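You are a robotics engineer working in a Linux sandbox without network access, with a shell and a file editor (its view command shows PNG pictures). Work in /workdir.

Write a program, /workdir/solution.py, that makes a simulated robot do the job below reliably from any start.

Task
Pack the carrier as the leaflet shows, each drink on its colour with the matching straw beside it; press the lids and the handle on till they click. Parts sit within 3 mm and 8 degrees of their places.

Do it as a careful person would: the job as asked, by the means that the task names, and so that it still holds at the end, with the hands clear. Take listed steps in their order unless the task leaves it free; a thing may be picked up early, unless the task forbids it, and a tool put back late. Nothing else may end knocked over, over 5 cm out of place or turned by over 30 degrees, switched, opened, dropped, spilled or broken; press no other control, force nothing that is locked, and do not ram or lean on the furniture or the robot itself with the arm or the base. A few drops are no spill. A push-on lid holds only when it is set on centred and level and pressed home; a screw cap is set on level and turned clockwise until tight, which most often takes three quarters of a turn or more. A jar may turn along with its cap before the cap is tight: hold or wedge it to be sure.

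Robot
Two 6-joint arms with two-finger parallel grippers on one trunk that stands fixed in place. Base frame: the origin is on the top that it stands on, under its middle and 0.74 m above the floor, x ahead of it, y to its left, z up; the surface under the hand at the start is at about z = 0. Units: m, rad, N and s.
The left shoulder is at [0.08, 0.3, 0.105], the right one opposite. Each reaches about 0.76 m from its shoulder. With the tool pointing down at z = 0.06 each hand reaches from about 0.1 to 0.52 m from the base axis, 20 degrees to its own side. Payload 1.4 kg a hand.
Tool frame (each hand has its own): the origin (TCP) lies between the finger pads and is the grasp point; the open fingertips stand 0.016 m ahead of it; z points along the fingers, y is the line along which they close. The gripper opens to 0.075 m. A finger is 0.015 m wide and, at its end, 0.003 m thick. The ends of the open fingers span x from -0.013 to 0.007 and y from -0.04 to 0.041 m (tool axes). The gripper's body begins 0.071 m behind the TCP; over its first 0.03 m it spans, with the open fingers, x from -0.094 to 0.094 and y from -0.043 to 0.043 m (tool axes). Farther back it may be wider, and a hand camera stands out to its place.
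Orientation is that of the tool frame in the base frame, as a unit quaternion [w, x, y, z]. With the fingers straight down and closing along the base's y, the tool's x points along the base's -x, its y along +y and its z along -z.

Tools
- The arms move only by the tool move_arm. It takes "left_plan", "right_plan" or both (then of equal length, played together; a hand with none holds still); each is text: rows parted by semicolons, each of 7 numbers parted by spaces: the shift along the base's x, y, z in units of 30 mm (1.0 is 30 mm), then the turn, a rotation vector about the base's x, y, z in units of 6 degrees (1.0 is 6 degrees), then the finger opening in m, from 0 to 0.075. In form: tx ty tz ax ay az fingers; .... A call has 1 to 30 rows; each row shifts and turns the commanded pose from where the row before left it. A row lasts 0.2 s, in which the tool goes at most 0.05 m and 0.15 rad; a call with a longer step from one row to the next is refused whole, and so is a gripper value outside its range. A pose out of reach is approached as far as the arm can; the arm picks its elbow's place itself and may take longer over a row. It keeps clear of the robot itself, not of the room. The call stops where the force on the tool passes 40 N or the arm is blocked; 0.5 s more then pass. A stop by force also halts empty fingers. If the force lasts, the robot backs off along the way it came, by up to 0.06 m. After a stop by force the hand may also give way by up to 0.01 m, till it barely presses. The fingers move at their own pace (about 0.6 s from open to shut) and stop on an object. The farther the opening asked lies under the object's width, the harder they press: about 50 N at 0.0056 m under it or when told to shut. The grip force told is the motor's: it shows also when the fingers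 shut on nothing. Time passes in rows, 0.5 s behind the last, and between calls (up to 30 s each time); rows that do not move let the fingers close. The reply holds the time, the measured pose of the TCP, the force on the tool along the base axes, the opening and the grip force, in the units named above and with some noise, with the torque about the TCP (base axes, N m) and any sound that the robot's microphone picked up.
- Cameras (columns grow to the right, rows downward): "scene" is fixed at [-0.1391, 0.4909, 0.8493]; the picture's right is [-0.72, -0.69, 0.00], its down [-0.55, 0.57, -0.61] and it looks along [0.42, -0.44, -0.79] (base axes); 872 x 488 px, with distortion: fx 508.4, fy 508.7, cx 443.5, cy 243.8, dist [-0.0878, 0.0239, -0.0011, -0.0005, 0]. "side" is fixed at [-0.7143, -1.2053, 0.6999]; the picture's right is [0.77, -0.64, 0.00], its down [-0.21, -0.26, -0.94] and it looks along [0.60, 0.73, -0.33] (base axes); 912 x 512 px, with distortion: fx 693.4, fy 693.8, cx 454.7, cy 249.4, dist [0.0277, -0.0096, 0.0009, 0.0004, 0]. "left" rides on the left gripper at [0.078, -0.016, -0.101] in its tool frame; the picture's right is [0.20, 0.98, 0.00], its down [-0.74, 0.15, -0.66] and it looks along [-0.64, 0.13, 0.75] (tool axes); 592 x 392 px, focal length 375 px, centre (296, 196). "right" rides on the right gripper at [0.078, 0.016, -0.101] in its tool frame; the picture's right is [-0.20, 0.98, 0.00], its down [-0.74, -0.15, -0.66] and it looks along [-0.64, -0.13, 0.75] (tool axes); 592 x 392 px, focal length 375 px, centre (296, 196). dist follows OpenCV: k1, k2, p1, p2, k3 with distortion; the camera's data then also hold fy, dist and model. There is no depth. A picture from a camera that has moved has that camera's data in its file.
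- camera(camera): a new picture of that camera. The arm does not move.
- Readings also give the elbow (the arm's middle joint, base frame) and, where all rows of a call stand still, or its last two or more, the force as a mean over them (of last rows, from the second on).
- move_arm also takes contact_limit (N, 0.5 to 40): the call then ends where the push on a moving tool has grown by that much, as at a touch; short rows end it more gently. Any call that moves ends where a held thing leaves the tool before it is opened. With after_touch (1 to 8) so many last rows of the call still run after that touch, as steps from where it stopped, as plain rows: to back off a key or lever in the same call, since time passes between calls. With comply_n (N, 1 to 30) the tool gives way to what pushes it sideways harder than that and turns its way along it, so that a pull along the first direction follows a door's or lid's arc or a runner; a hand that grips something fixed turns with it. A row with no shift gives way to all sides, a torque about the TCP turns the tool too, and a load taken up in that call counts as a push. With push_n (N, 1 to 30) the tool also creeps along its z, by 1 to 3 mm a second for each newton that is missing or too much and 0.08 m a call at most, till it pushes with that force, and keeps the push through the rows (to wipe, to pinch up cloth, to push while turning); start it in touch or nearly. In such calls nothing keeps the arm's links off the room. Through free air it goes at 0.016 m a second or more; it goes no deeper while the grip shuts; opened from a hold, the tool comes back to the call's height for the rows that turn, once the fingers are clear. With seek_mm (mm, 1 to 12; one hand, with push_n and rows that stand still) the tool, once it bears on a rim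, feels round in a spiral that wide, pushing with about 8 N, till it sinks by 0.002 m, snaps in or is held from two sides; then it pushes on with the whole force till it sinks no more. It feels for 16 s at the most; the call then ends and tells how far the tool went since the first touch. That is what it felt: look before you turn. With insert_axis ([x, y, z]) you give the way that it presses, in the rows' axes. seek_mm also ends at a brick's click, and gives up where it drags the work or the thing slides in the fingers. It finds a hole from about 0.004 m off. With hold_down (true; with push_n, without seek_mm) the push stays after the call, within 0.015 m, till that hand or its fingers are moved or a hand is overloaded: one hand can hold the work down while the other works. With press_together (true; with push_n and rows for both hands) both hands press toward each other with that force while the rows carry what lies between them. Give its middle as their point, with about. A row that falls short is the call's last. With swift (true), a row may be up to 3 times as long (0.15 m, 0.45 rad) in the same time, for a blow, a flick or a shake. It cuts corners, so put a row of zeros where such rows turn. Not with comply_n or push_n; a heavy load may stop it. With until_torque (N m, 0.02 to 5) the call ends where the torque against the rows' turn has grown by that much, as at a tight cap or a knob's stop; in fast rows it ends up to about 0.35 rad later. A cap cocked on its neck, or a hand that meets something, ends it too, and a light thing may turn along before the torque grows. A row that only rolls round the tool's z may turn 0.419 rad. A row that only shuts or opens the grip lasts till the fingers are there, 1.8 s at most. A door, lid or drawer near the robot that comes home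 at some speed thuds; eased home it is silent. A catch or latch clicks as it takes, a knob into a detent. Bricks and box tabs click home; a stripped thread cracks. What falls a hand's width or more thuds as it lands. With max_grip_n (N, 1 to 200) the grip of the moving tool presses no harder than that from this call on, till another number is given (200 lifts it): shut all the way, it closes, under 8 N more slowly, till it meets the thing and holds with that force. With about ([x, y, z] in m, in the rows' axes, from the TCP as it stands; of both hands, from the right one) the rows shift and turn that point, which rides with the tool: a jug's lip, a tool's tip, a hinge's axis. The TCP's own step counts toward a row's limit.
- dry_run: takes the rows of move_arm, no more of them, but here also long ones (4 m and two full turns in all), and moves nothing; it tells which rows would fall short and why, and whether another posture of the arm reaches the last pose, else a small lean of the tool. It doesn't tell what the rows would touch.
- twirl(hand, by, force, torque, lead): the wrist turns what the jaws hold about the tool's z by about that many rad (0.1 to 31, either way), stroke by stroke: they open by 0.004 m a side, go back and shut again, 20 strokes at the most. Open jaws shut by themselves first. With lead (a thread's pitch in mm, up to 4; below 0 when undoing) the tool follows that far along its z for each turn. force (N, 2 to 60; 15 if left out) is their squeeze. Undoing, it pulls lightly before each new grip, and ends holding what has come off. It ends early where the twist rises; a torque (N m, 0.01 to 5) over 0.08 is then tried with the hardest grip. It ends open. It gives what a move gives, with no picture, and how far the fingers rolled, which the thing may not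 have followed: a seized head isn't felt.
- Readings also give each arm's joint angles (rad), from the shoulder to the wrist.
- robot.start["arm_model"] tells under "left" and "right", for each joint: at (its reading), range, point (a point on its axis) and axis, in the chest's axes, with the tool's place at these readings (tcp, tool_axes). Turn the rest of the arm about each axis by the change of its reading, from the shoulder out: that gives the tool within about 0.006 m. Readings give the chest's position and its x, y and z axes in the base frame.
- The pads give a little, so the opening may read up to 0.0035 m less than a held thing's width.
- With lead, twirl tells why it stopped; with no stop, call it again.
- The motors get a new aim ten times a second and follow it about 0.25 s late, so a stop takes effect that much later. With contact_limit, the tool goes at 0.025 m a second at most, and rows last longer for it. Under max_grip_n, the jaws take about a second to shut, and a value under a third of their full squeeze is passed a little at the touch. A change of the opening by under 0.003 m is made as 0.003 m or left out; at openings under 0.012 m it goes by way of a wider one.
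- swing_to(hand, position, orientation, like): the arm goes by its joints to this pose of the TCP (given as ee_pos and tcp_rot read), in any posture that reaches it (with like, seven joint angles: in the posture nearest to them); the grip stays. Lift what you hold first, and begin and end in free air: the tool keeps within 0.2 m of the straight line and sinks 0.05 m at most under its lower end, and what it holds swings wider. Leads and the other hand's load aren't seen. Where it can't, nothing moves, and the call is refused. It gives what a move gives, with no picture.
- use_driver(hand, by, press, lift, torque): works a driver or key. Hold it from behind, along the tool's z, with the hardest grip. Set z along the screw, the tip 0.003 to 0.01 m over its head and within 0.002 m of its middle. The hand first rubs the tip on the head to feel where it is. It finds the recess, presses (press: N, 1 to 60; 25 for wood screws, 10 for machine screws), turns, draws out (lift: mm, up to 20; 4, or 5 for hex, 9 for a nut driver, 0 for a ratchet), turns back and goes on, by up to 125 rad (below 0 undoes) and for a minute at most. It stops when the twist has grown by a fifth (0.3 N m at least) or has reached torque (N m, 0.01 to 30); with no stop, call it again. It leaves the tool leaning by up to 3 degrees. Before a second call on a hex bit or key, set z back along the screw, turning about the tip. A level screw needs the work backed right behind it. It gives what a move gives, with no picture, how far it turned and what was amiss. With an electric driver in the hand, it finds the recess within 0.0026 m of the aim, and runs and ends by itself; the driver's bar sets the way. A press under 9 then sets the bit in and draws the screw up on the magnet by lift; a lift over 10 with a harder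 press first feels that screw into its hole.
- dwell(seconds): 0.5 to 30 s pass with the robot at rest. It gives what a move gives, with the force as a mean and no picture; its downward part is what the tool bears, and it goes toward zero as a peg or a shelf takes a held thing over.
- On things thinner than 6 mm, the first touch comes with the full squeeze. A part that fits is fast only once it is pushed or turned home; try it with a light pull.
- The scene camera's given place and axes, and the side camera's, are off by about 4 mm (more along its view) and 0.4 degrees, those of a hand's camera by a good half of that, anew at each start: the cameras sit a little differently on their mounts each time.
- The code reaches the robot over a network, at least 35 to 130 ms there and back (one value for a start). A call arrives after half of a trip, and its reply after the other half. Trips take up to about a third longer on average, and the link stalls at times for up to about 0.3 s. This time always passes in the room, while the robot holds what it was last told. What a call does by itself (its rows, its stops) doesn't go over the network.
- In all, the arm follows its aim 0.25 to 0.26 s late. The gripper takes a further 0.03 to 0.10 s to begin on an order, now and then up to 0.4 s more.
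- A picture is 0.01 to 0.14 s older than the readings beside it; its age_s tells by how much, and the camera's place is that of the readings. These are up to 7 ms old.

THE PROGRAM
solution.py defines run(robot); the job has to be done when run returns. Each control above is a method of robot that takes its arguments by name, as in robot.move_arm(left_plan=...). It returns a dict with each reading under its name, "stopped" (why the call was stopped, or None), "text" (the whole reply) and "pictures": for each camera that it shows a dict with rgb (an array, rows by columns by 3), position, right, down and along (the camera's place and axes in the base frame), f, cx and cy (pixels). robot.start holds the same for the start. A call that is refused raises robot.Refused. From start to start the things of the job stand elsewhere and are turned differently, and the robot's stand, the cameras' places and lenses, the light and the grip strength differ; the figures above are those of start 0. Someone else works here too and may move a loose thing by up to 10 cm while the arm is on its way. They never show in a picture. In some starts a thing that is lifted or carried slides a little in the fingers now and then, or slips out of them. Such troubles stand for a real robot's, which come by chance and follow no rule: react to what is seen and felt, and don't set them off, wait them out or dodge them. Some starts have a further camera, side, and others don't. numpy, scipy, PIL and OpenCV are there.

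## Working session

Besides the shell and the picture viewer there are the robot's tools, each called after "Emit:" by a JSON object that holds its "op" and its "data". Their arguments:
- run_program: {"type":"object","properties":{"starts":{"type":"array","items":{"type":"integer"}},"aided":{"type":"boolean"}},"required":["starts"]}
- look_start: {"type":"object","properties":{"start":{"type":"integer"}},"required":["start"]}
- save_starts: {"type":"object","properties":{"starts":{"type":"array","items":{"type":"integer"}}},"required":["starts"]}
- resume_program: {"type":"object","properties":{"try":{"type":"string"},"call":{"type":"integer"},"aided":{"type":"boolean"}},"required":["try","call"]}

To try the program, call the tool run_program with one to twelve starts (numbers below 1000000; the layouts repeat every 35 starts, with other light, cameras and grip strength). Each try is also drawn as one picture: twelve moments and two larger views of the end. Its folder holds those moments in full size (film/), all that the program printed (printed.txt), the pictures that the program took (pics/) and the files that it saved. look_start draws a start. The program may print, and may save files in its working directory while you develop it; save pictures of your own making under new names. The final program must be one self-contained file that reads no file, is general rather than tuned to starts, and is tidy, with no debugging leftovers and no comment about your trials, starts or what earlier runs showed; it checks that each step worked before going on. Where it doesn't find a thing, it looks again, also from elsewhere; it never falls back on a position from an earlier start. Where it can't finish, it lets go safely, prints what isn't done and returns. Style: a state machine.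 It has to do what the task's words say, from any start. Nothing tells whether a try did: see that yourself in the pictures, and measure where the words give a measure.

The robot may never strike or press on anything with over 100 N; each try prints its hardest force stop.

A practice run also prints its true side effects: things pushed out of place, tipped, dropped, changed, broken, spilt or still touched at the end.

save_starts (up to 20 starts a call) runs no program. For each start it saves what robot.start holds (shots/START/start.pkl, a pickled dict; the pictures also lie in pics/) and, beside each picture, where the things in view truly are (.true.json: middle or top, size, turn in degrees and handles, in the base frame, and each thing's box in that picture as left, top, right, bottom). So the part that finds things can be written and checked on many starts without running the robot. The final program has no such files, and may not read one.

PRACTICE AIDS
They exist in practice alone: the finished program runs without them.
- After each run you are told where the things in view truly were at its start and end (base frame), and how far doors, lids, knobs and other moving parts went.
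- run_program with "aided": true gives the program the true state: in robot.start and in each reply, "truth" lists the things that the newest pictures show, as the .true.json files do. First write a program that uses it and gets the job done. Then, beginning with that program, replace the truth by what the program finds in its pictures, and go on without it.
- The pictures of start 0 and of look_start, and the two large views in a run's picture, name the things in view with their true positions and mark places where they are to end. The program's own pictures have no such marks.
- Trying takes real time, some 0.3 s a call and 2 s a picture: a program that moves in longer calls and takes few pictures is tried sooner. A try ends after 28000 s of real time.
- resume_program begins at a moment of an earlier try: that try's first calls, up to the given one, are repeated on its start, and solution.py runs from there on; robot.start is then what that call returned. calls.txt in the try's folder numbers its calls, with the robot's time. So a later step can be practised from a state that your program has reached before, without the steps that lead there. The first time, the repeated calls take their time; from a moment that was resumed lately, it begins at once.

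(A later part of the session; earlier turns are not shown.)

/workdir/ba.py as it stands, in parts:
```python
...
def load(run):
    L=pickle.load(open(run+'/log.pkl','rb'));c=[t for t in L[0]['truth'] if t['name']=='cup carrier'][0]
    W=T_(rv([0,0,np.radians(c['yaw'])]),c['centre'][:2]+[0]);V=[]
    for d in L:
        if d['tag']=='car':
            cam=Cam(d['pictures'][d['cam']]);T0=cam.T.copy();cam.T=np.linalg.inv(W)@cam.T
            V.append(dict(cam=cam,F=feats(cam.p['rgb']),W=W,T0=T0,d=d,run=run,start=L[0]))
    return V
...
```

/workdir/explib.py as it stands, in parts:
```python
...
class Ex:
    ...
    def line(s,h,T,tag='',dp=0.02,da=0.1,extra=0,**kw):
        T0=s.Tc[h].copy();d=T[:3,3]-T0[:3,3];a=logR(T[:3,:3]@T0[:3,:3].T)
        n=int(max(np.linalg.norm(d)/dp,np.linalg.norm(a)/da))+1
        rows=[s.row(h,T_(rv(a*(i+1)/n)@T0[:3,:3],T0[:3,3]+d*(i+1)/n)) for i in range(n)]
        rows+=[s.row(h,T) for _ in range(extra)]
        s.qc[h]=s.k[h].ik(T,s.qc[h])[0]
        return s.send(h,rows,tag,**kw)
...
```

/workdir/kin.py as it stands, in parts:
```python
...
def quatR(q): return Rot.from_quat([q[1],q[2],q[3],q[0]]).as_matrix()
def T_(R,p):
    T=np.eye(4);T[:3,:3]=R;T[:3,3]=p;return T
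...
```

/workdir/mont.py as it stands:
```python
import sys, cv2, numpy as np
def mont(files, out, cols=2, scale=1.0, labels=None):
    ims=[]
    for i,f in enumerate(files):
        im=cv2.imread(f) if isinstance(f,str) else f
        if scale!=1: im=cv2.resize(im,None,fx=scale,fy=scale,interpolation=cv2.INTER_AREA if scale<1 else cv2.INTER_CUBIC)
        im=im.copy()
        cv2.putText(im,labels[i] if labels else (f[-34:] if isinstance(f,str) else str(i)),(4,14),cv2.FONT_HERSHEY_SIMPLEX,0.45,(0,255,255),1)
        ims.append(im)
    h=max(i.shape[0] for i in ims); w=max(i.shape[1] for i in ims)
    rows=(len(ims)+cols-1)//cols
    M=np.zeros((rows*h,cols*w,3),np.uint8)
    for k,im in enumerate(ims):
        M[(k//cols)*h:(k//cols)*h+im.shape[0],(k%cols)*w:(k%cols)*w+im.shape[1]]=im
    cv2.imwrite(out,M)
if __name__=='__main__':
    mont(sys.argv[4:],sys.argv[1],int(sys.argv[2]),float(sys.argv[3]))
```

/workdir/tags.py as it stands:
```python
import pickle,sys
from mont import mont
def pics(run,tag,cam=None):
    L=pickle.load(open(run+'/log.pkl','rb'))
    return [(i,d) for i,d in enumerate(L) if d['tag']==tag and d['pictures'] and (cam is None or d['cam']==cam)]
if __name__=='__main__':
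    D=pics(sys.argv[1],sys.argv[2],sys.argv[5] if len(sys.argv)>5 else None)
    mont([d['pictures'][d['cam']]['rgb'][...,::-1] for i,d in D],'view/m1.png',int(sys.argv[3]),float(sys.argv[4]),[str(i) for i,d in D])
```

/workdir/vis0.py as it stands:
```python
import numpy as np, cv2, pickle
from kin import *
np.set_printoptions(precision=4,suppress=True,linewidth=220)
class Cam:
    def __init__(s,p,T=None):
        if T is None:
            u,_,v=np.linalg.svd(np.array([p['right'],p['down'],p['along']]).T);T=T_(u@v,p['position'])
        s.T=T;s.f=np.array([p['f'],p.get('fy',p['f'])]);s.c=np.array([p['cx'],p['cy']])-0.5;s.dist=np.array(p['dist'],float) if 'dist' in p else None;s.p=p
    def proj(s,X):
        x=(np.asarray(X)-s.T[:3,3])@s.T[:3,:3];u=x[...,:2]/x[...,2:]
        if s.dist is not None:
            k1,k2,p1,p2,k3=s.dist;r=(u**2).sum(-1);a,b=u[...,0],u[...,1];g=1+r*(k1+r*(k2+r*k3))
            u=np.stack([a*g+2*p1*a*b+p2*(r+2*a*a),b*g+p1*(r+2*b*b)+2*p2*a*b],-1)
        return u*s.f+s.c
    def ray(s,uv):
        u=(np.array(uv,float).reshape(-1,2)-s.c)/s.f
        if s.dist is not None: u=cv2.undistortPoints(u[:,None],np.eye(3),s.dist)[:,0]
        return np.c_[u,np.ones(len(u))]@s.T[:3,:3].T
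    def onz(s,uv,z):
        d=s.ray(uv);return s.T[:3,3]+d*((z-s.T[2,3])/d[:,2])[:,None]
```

View /workdir/view/m2.png

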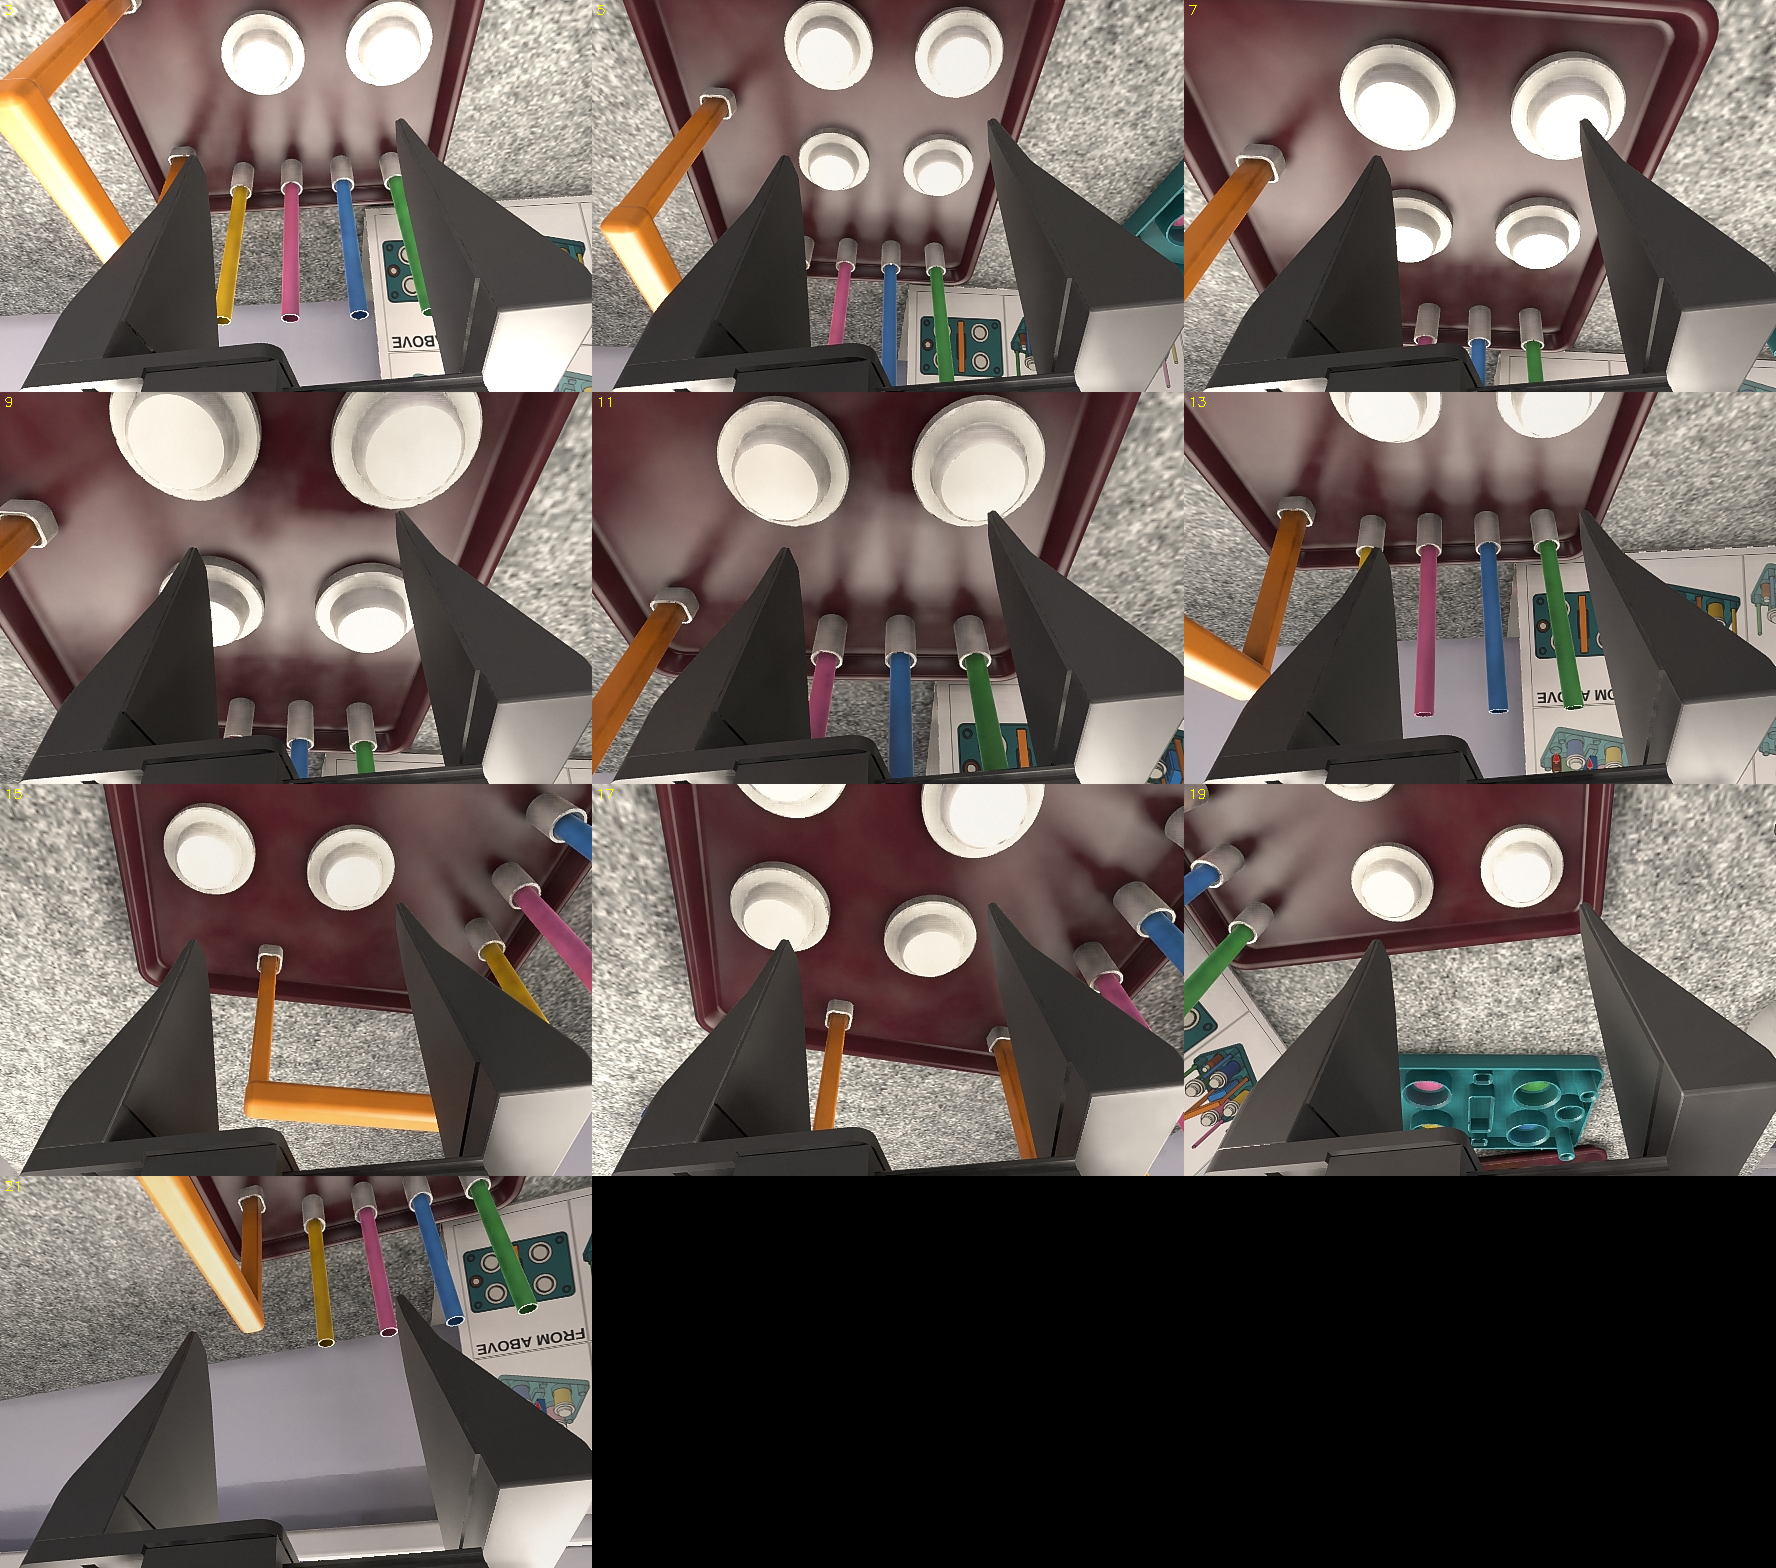

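View /workdir/view/m1.png

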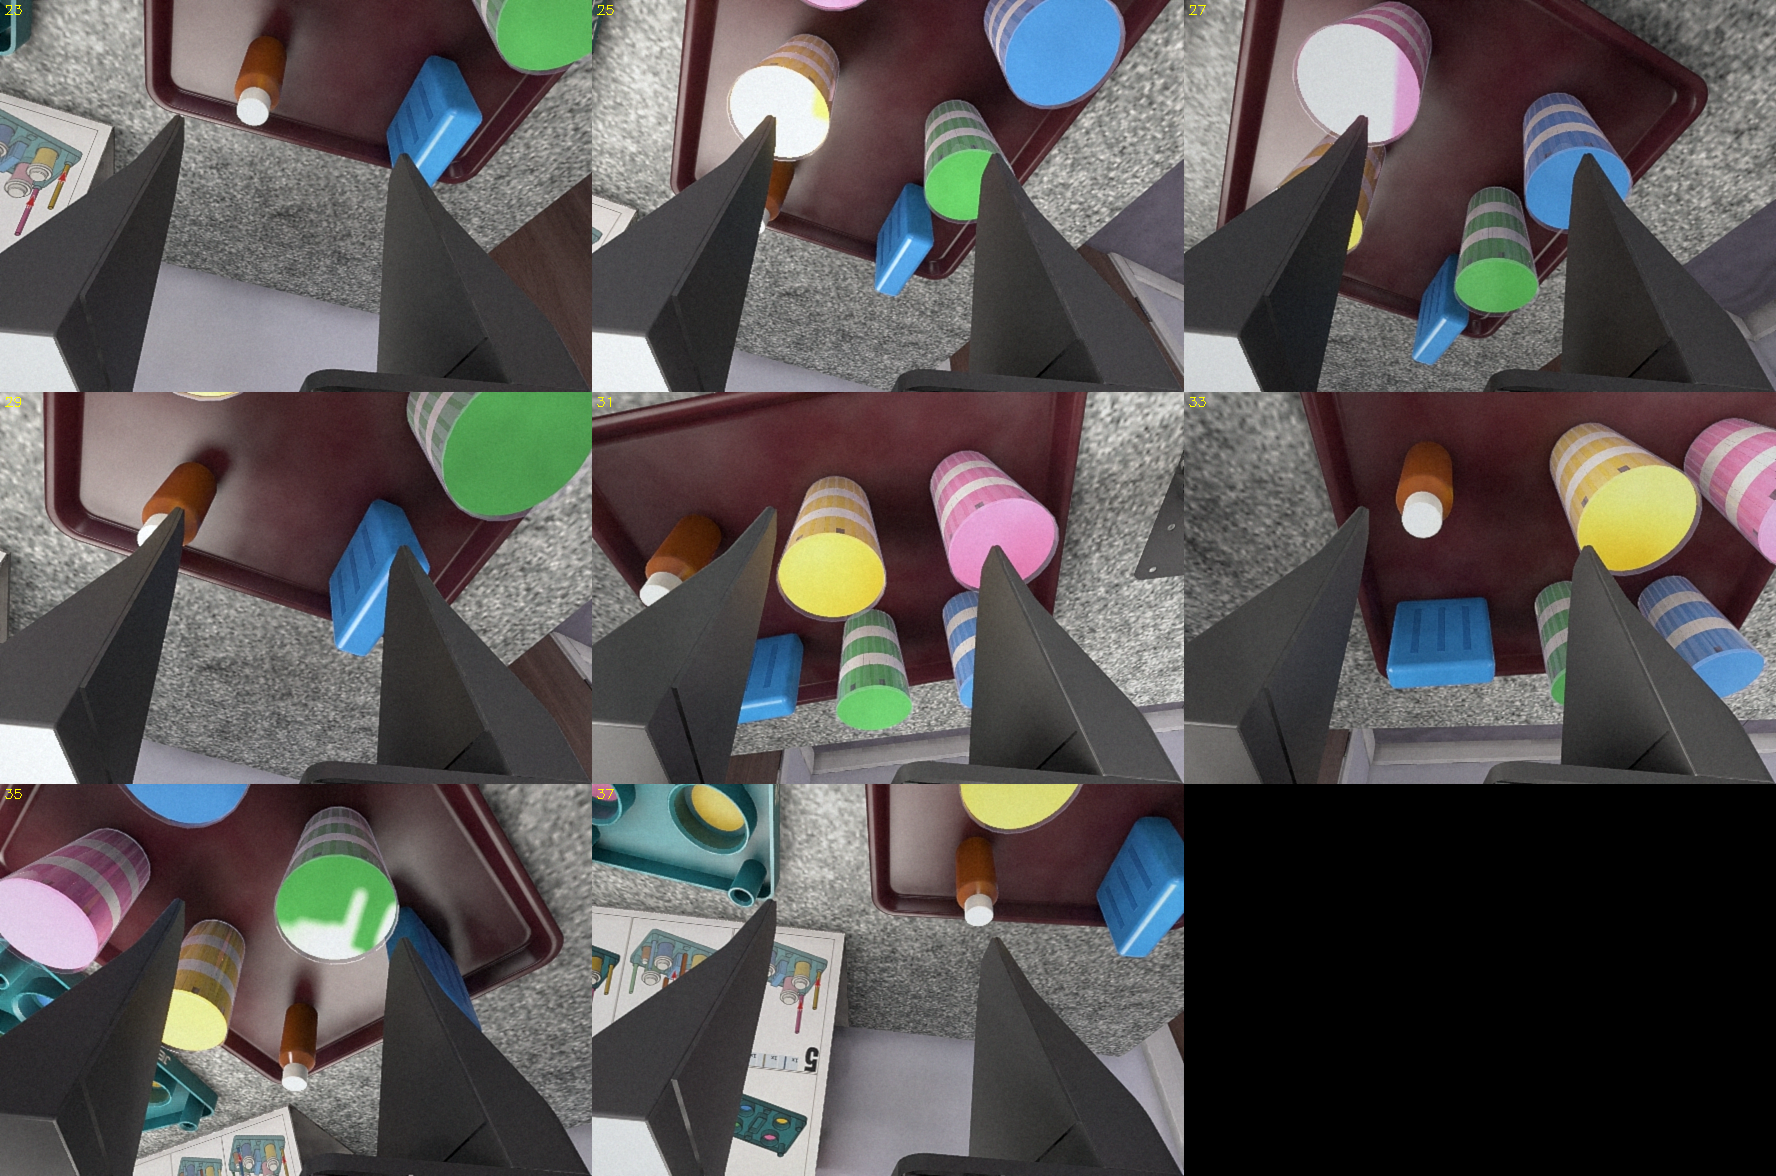

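View /workdir/view/m3.png

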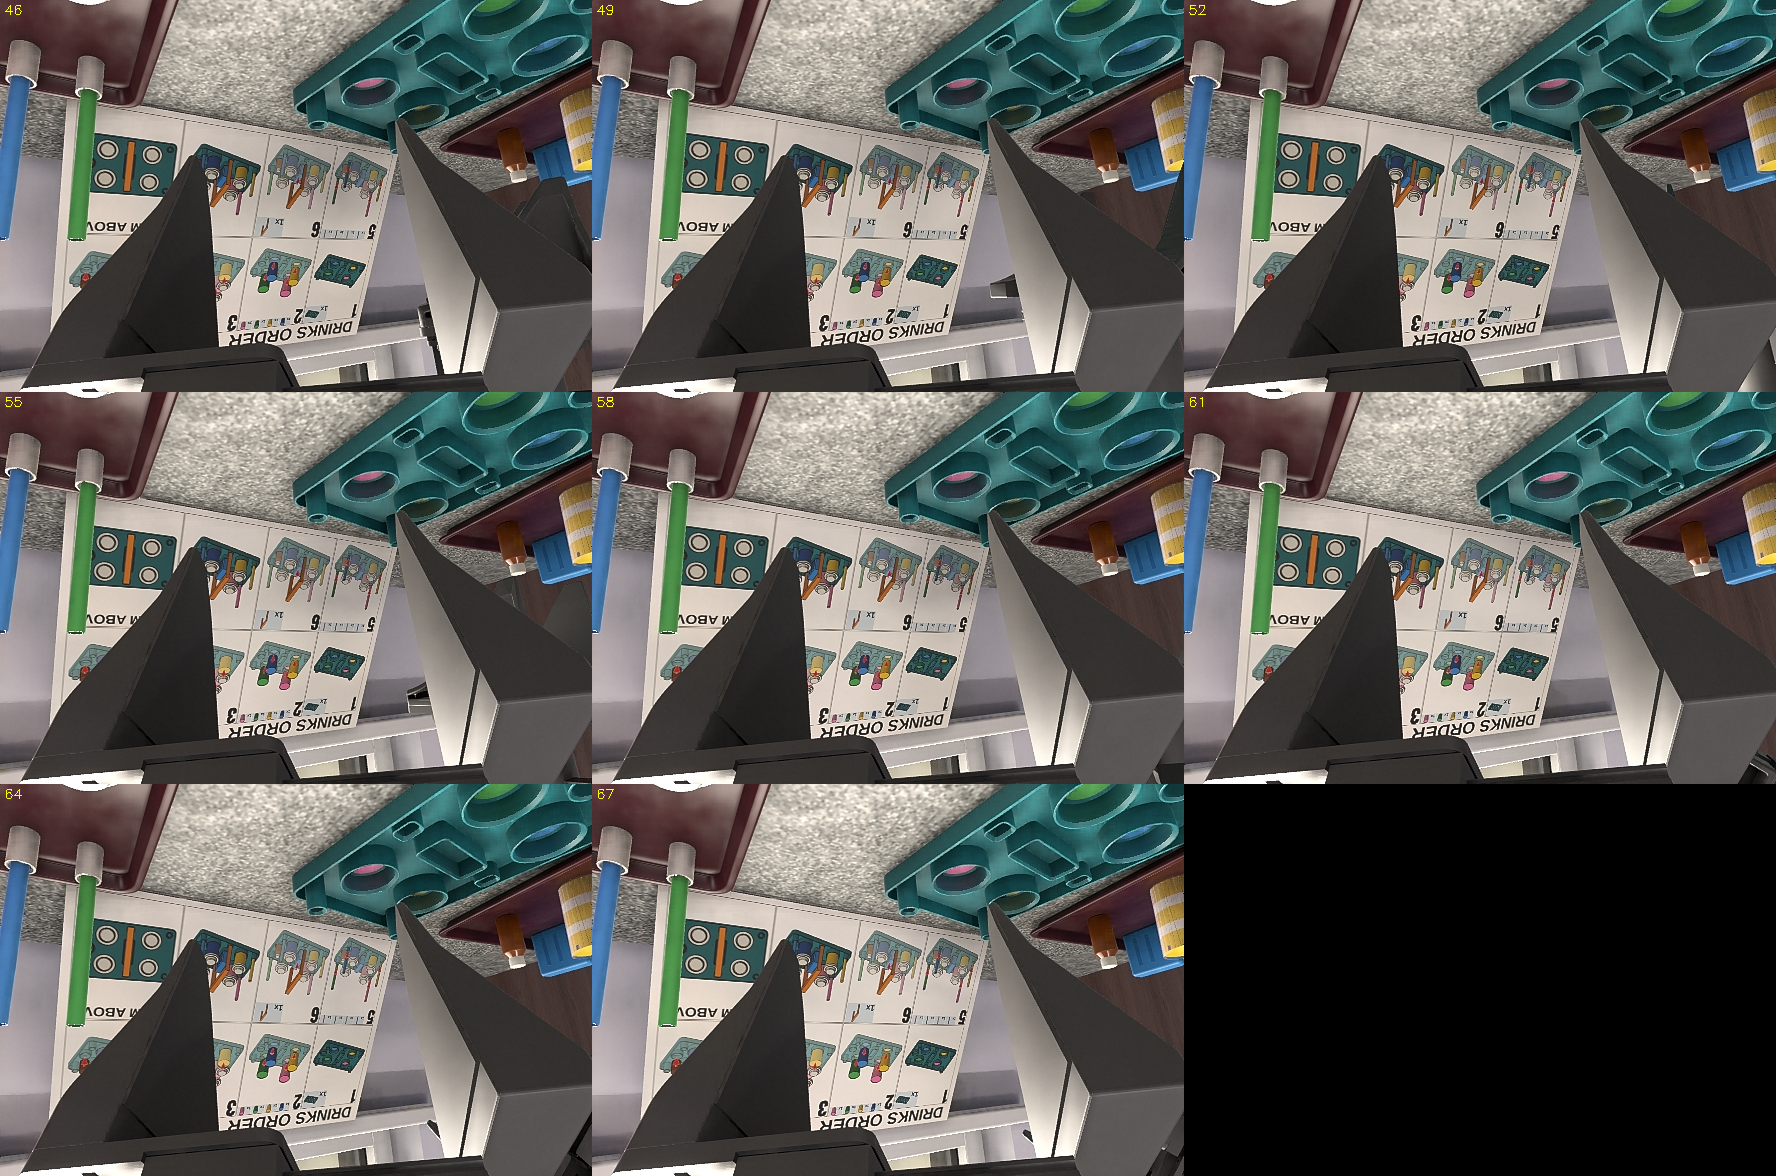

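```bash
cd /workdir; cat > an4.py <<'E'
from vis0 import *
from tags import pics
from mont import mont
D=pics('runs/006_start2','hand','scene');ims=[]
L=pickle.load(open('runs/006_start2/log.pkl','rb'))
for i,d in D:
    c=Cam(d['pictures']['scene']);l=d['last'];T=T_(quatR(l['left_tcp_rot']),l['left_ee_pos'])
    u=c.proj(T[:3,3]+T[:3,:3]@[0.02,0,-.09]).astype(int)
    im=cv2.copyMakeBorder(c.p['rgb'][...,::-1],200,200,200,200,0)[u[1]+200-110:u[1]+200+110,u[0]+200-110:u[0]+200+110]
    ims.append(cv2.resize(im,None,fx=2,fy=2,interpolation=cv2.INTER_CUBIC))
ims=[(255*(i/255.)**.6).astype(np.uint8) for i in ims]
mont(ims,'view/m1.png',4)
E
python3 an4.py
```

```text
(no output)
```

View /workdir/view/m1.png

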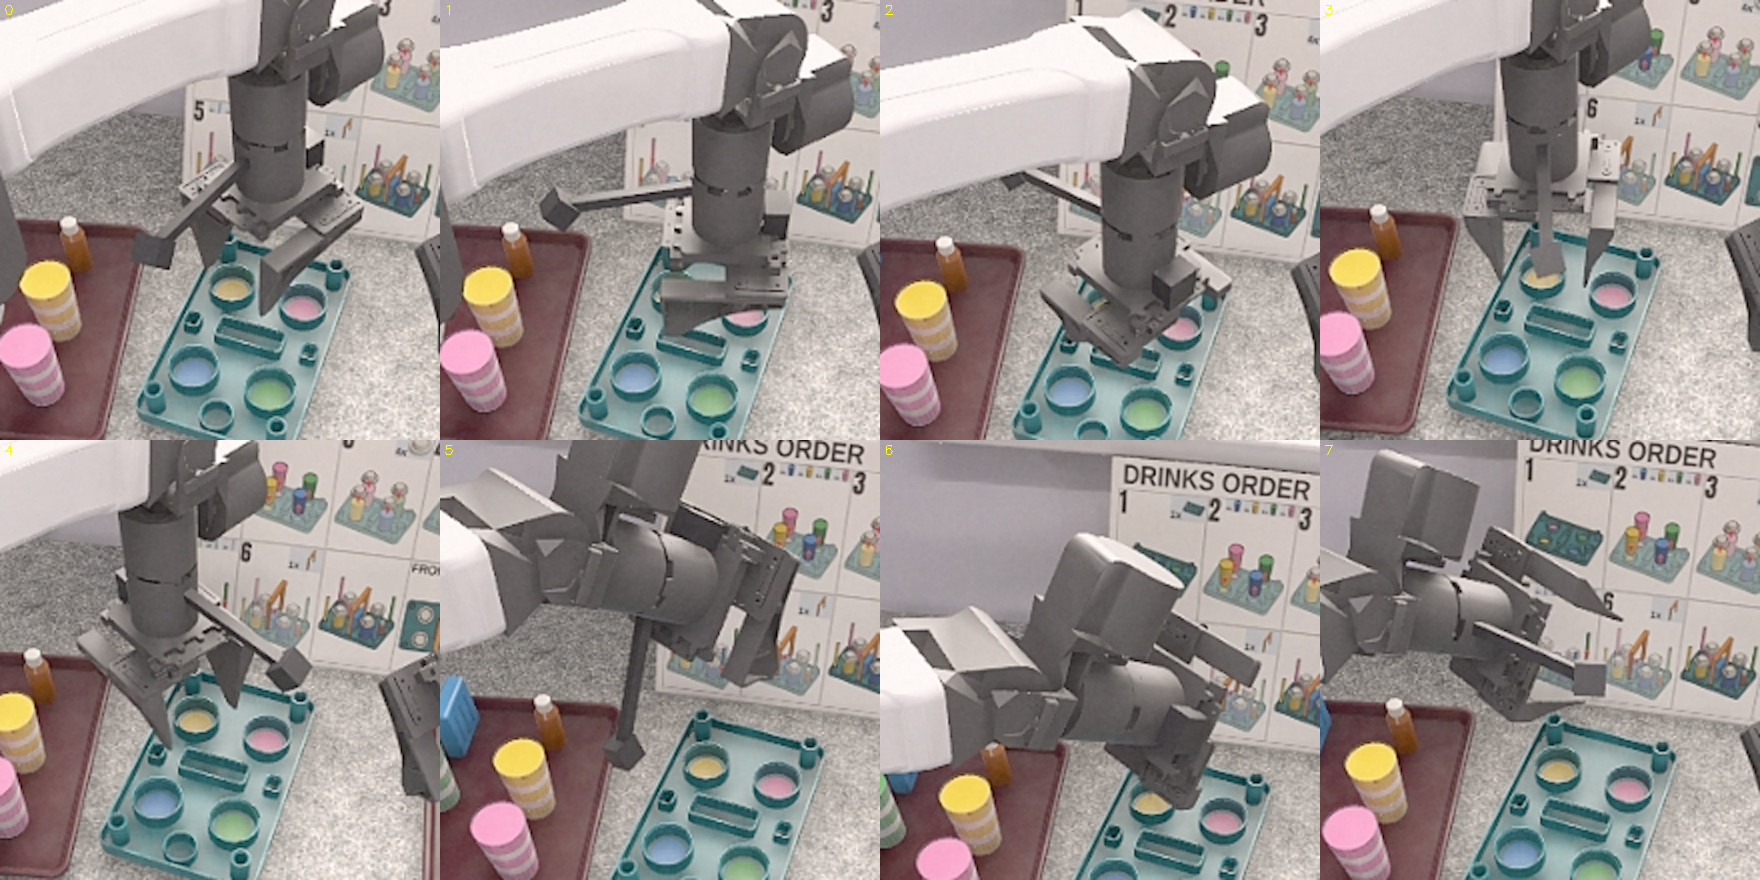

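```bash
cd /workdir; python3 - <<'E'
from vis0 import *
from tags import pics
from mont import mont
D=pics('runs/006_start2','fing','left');ims=[]
for i,d in D: print(i,d['last']['left_opening'],d['last']['left_gripper_force'],d['last']['time'])
for k in(5,2,3,4):
    im=D[k][1]['pictures']['left']['rgb'][...,::-1]
    im=(255*(im/255.)**.6).astype(np.uint8)
    im=cv2.resize(im,None,fx=1.5,fy=1.5,interpolation=cv2.INTER_CUBIC)
    for x in range(0,592,50): cv2.line(im,(int(x*1.5),580),(int(x*1.5),588),(0,255,0));cv2.putText(im,str(x),(int(x*1.5),575),0,.35,(0,255,0))
    ims.append(im)
mont(ims,'view/m1.png',2)
E
```

```text
72 0.0599 0.2 98.2
76 0.0451 0.1 100.3
80 0.03 0.2 102.5
84 0.0152 0.0 104.6
88 0.0 41.4 106.9
92 0.0751 0.1 109.4
```

View /workdir/view/m1.png

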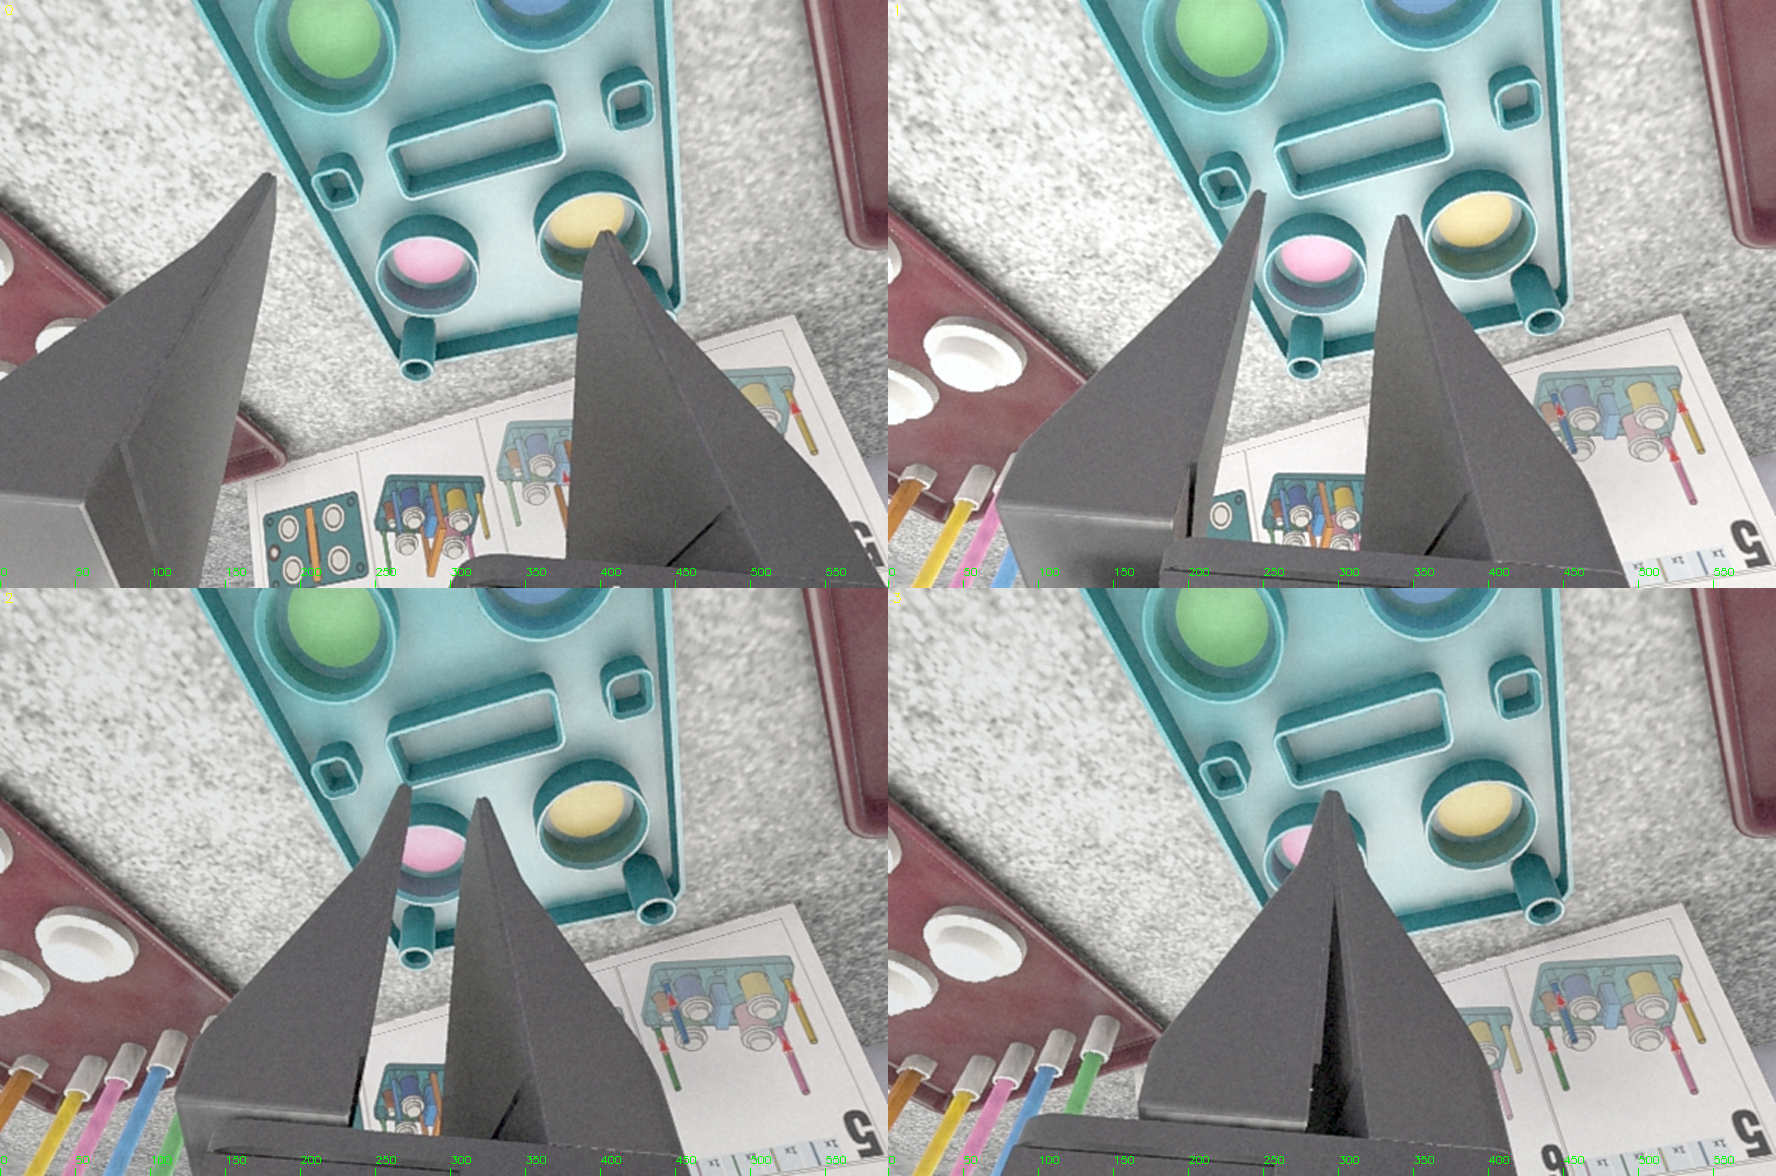

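```bash
cd /workdir; python3 - <<'E'
from vis0 import *
from scipy.optimize import least_squares
Rx=np.array([[0.2030,0.9792,0],[-0.7387,0.1531,-0.6564],[-0.6427,0.1332,0.7544]]).T;u,_,w=np.linalg.svd(Rx);X=T_(u@w,[.078,-.0162,-.101])
c=Cam(dict(f=374.8,cx=296,cy=196),X)
def tri(name,sg,obs):
    r=least_squares(lambda p:np.concatenate([c.proj(p+[0,sg*o/2000,0])-(np.array(v)+.5)/1.5+.5 for o,v in obs.items()]),[0,0,-.02])
    print(name,np.round(r.x*1000,1),np.abs(r.fun).max().round(1))
tri('A tip',-1,{75:(270,175),30:(372,191),15:(405,197),0:(442,203)})
tri('A kink',-1,{75:(200,245),30:(330,265),15:(372,264),0:(410,284)})
tri('A inner base',-1,{75:(85,502),30:(284,519),15:(350,527),0:(420,534)})
tri('A outer base',-1,{30:(110,500),15:(177,510),0:(250,520)})
tri('A kink2',-1,{30:(142,435),15:(195,442),0:(267,462)})
tri('A slot',-1,{75:(122,443),30:(305,463),15:(362,470)})
tri('B tip',1,{75:(606,231),30:(514,215),15:(483,210),0:(447,203)})
tri('B infar',1,{75:(585,262),30:(497,245),15:(470,235)})
tri('B infar end',1,{75:(566,555),30:(477,540),15:(443,540)})
tri('B kink',1,{75:(672,310),30:(562,305),15:(520,295),0:(482,288)})
tri('B kink2',1,{75:(830,490),30:(702,475),15:(655,470),0:(595,465)})
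tri('B slot',1,{75:(728,508),30:(582,493),15:(527,488)})
tri('B rail',1,{75:(478,556),30:(280,540),15:(215,532),0:(145,527)})
# inner-face outline of B on the plane y=+opening/2
for v in[(606,231),(598,236),(585,262),(578,330),(572,450),(566,555),(615,240),(640,300),(680,400),(728,508),(755,560)]:
    d=c.ray((np.array(v)+.5)/1.5-.5)[0];t=(.0375-X[1,3])/d[1];print(v,np.round((X[:3,3]+t*d)*1000,1))
E
```

```text
A tip [11.5 -3.3  7.7] 1.6
A kink [ 12.4  -8.6 -21. ] 4.9
A inner base [ 12.6  -6.1 -68.9] 3.3
A outer base [ 14.1 -25.4 -69.6] 2.1
A kink2 [ 13.5 -25.7 -61.1] 5.8
A slot [ 11.   -5.8 -60.3] 0.2
B tip [12.4 -1.4  7. ] 1.2
B infar [ 1.2 -1.6 10.7] 2.6
B infar end [-48.2   2.6 -40. ] 2.1
B kink [ 14.    4.4 -22.5] 5.0
B kink2 [ 12.6  20.6 -56.1] 4.4
B slot [ 11.4   2.  -60.4] 1.1
B rail [ 13.  -36.2 -71.3] 2.1
(606, 231) [10.5 37.5 10.3]
(598, 236) [ 7.  37.5 13.1]
(585, 262) [-1.6 37.5 13.5]
(578, 330) [-13.4  37.5   0.3]
(572, 450) [-29.8  37.5 -24.2]
(566, 555) [-43.1  37.5 -43.3]
(615, 240) [12.3 37.5  4.1]
(640, 300) [ 12.7  37.5 -17. ]
(680, 400) [ 12.8  37.5 -42.1]
(728, 508) [ 13.8  37.5 -61.6]
(755, 560) [ 14.8  37.5 -69.2]
```

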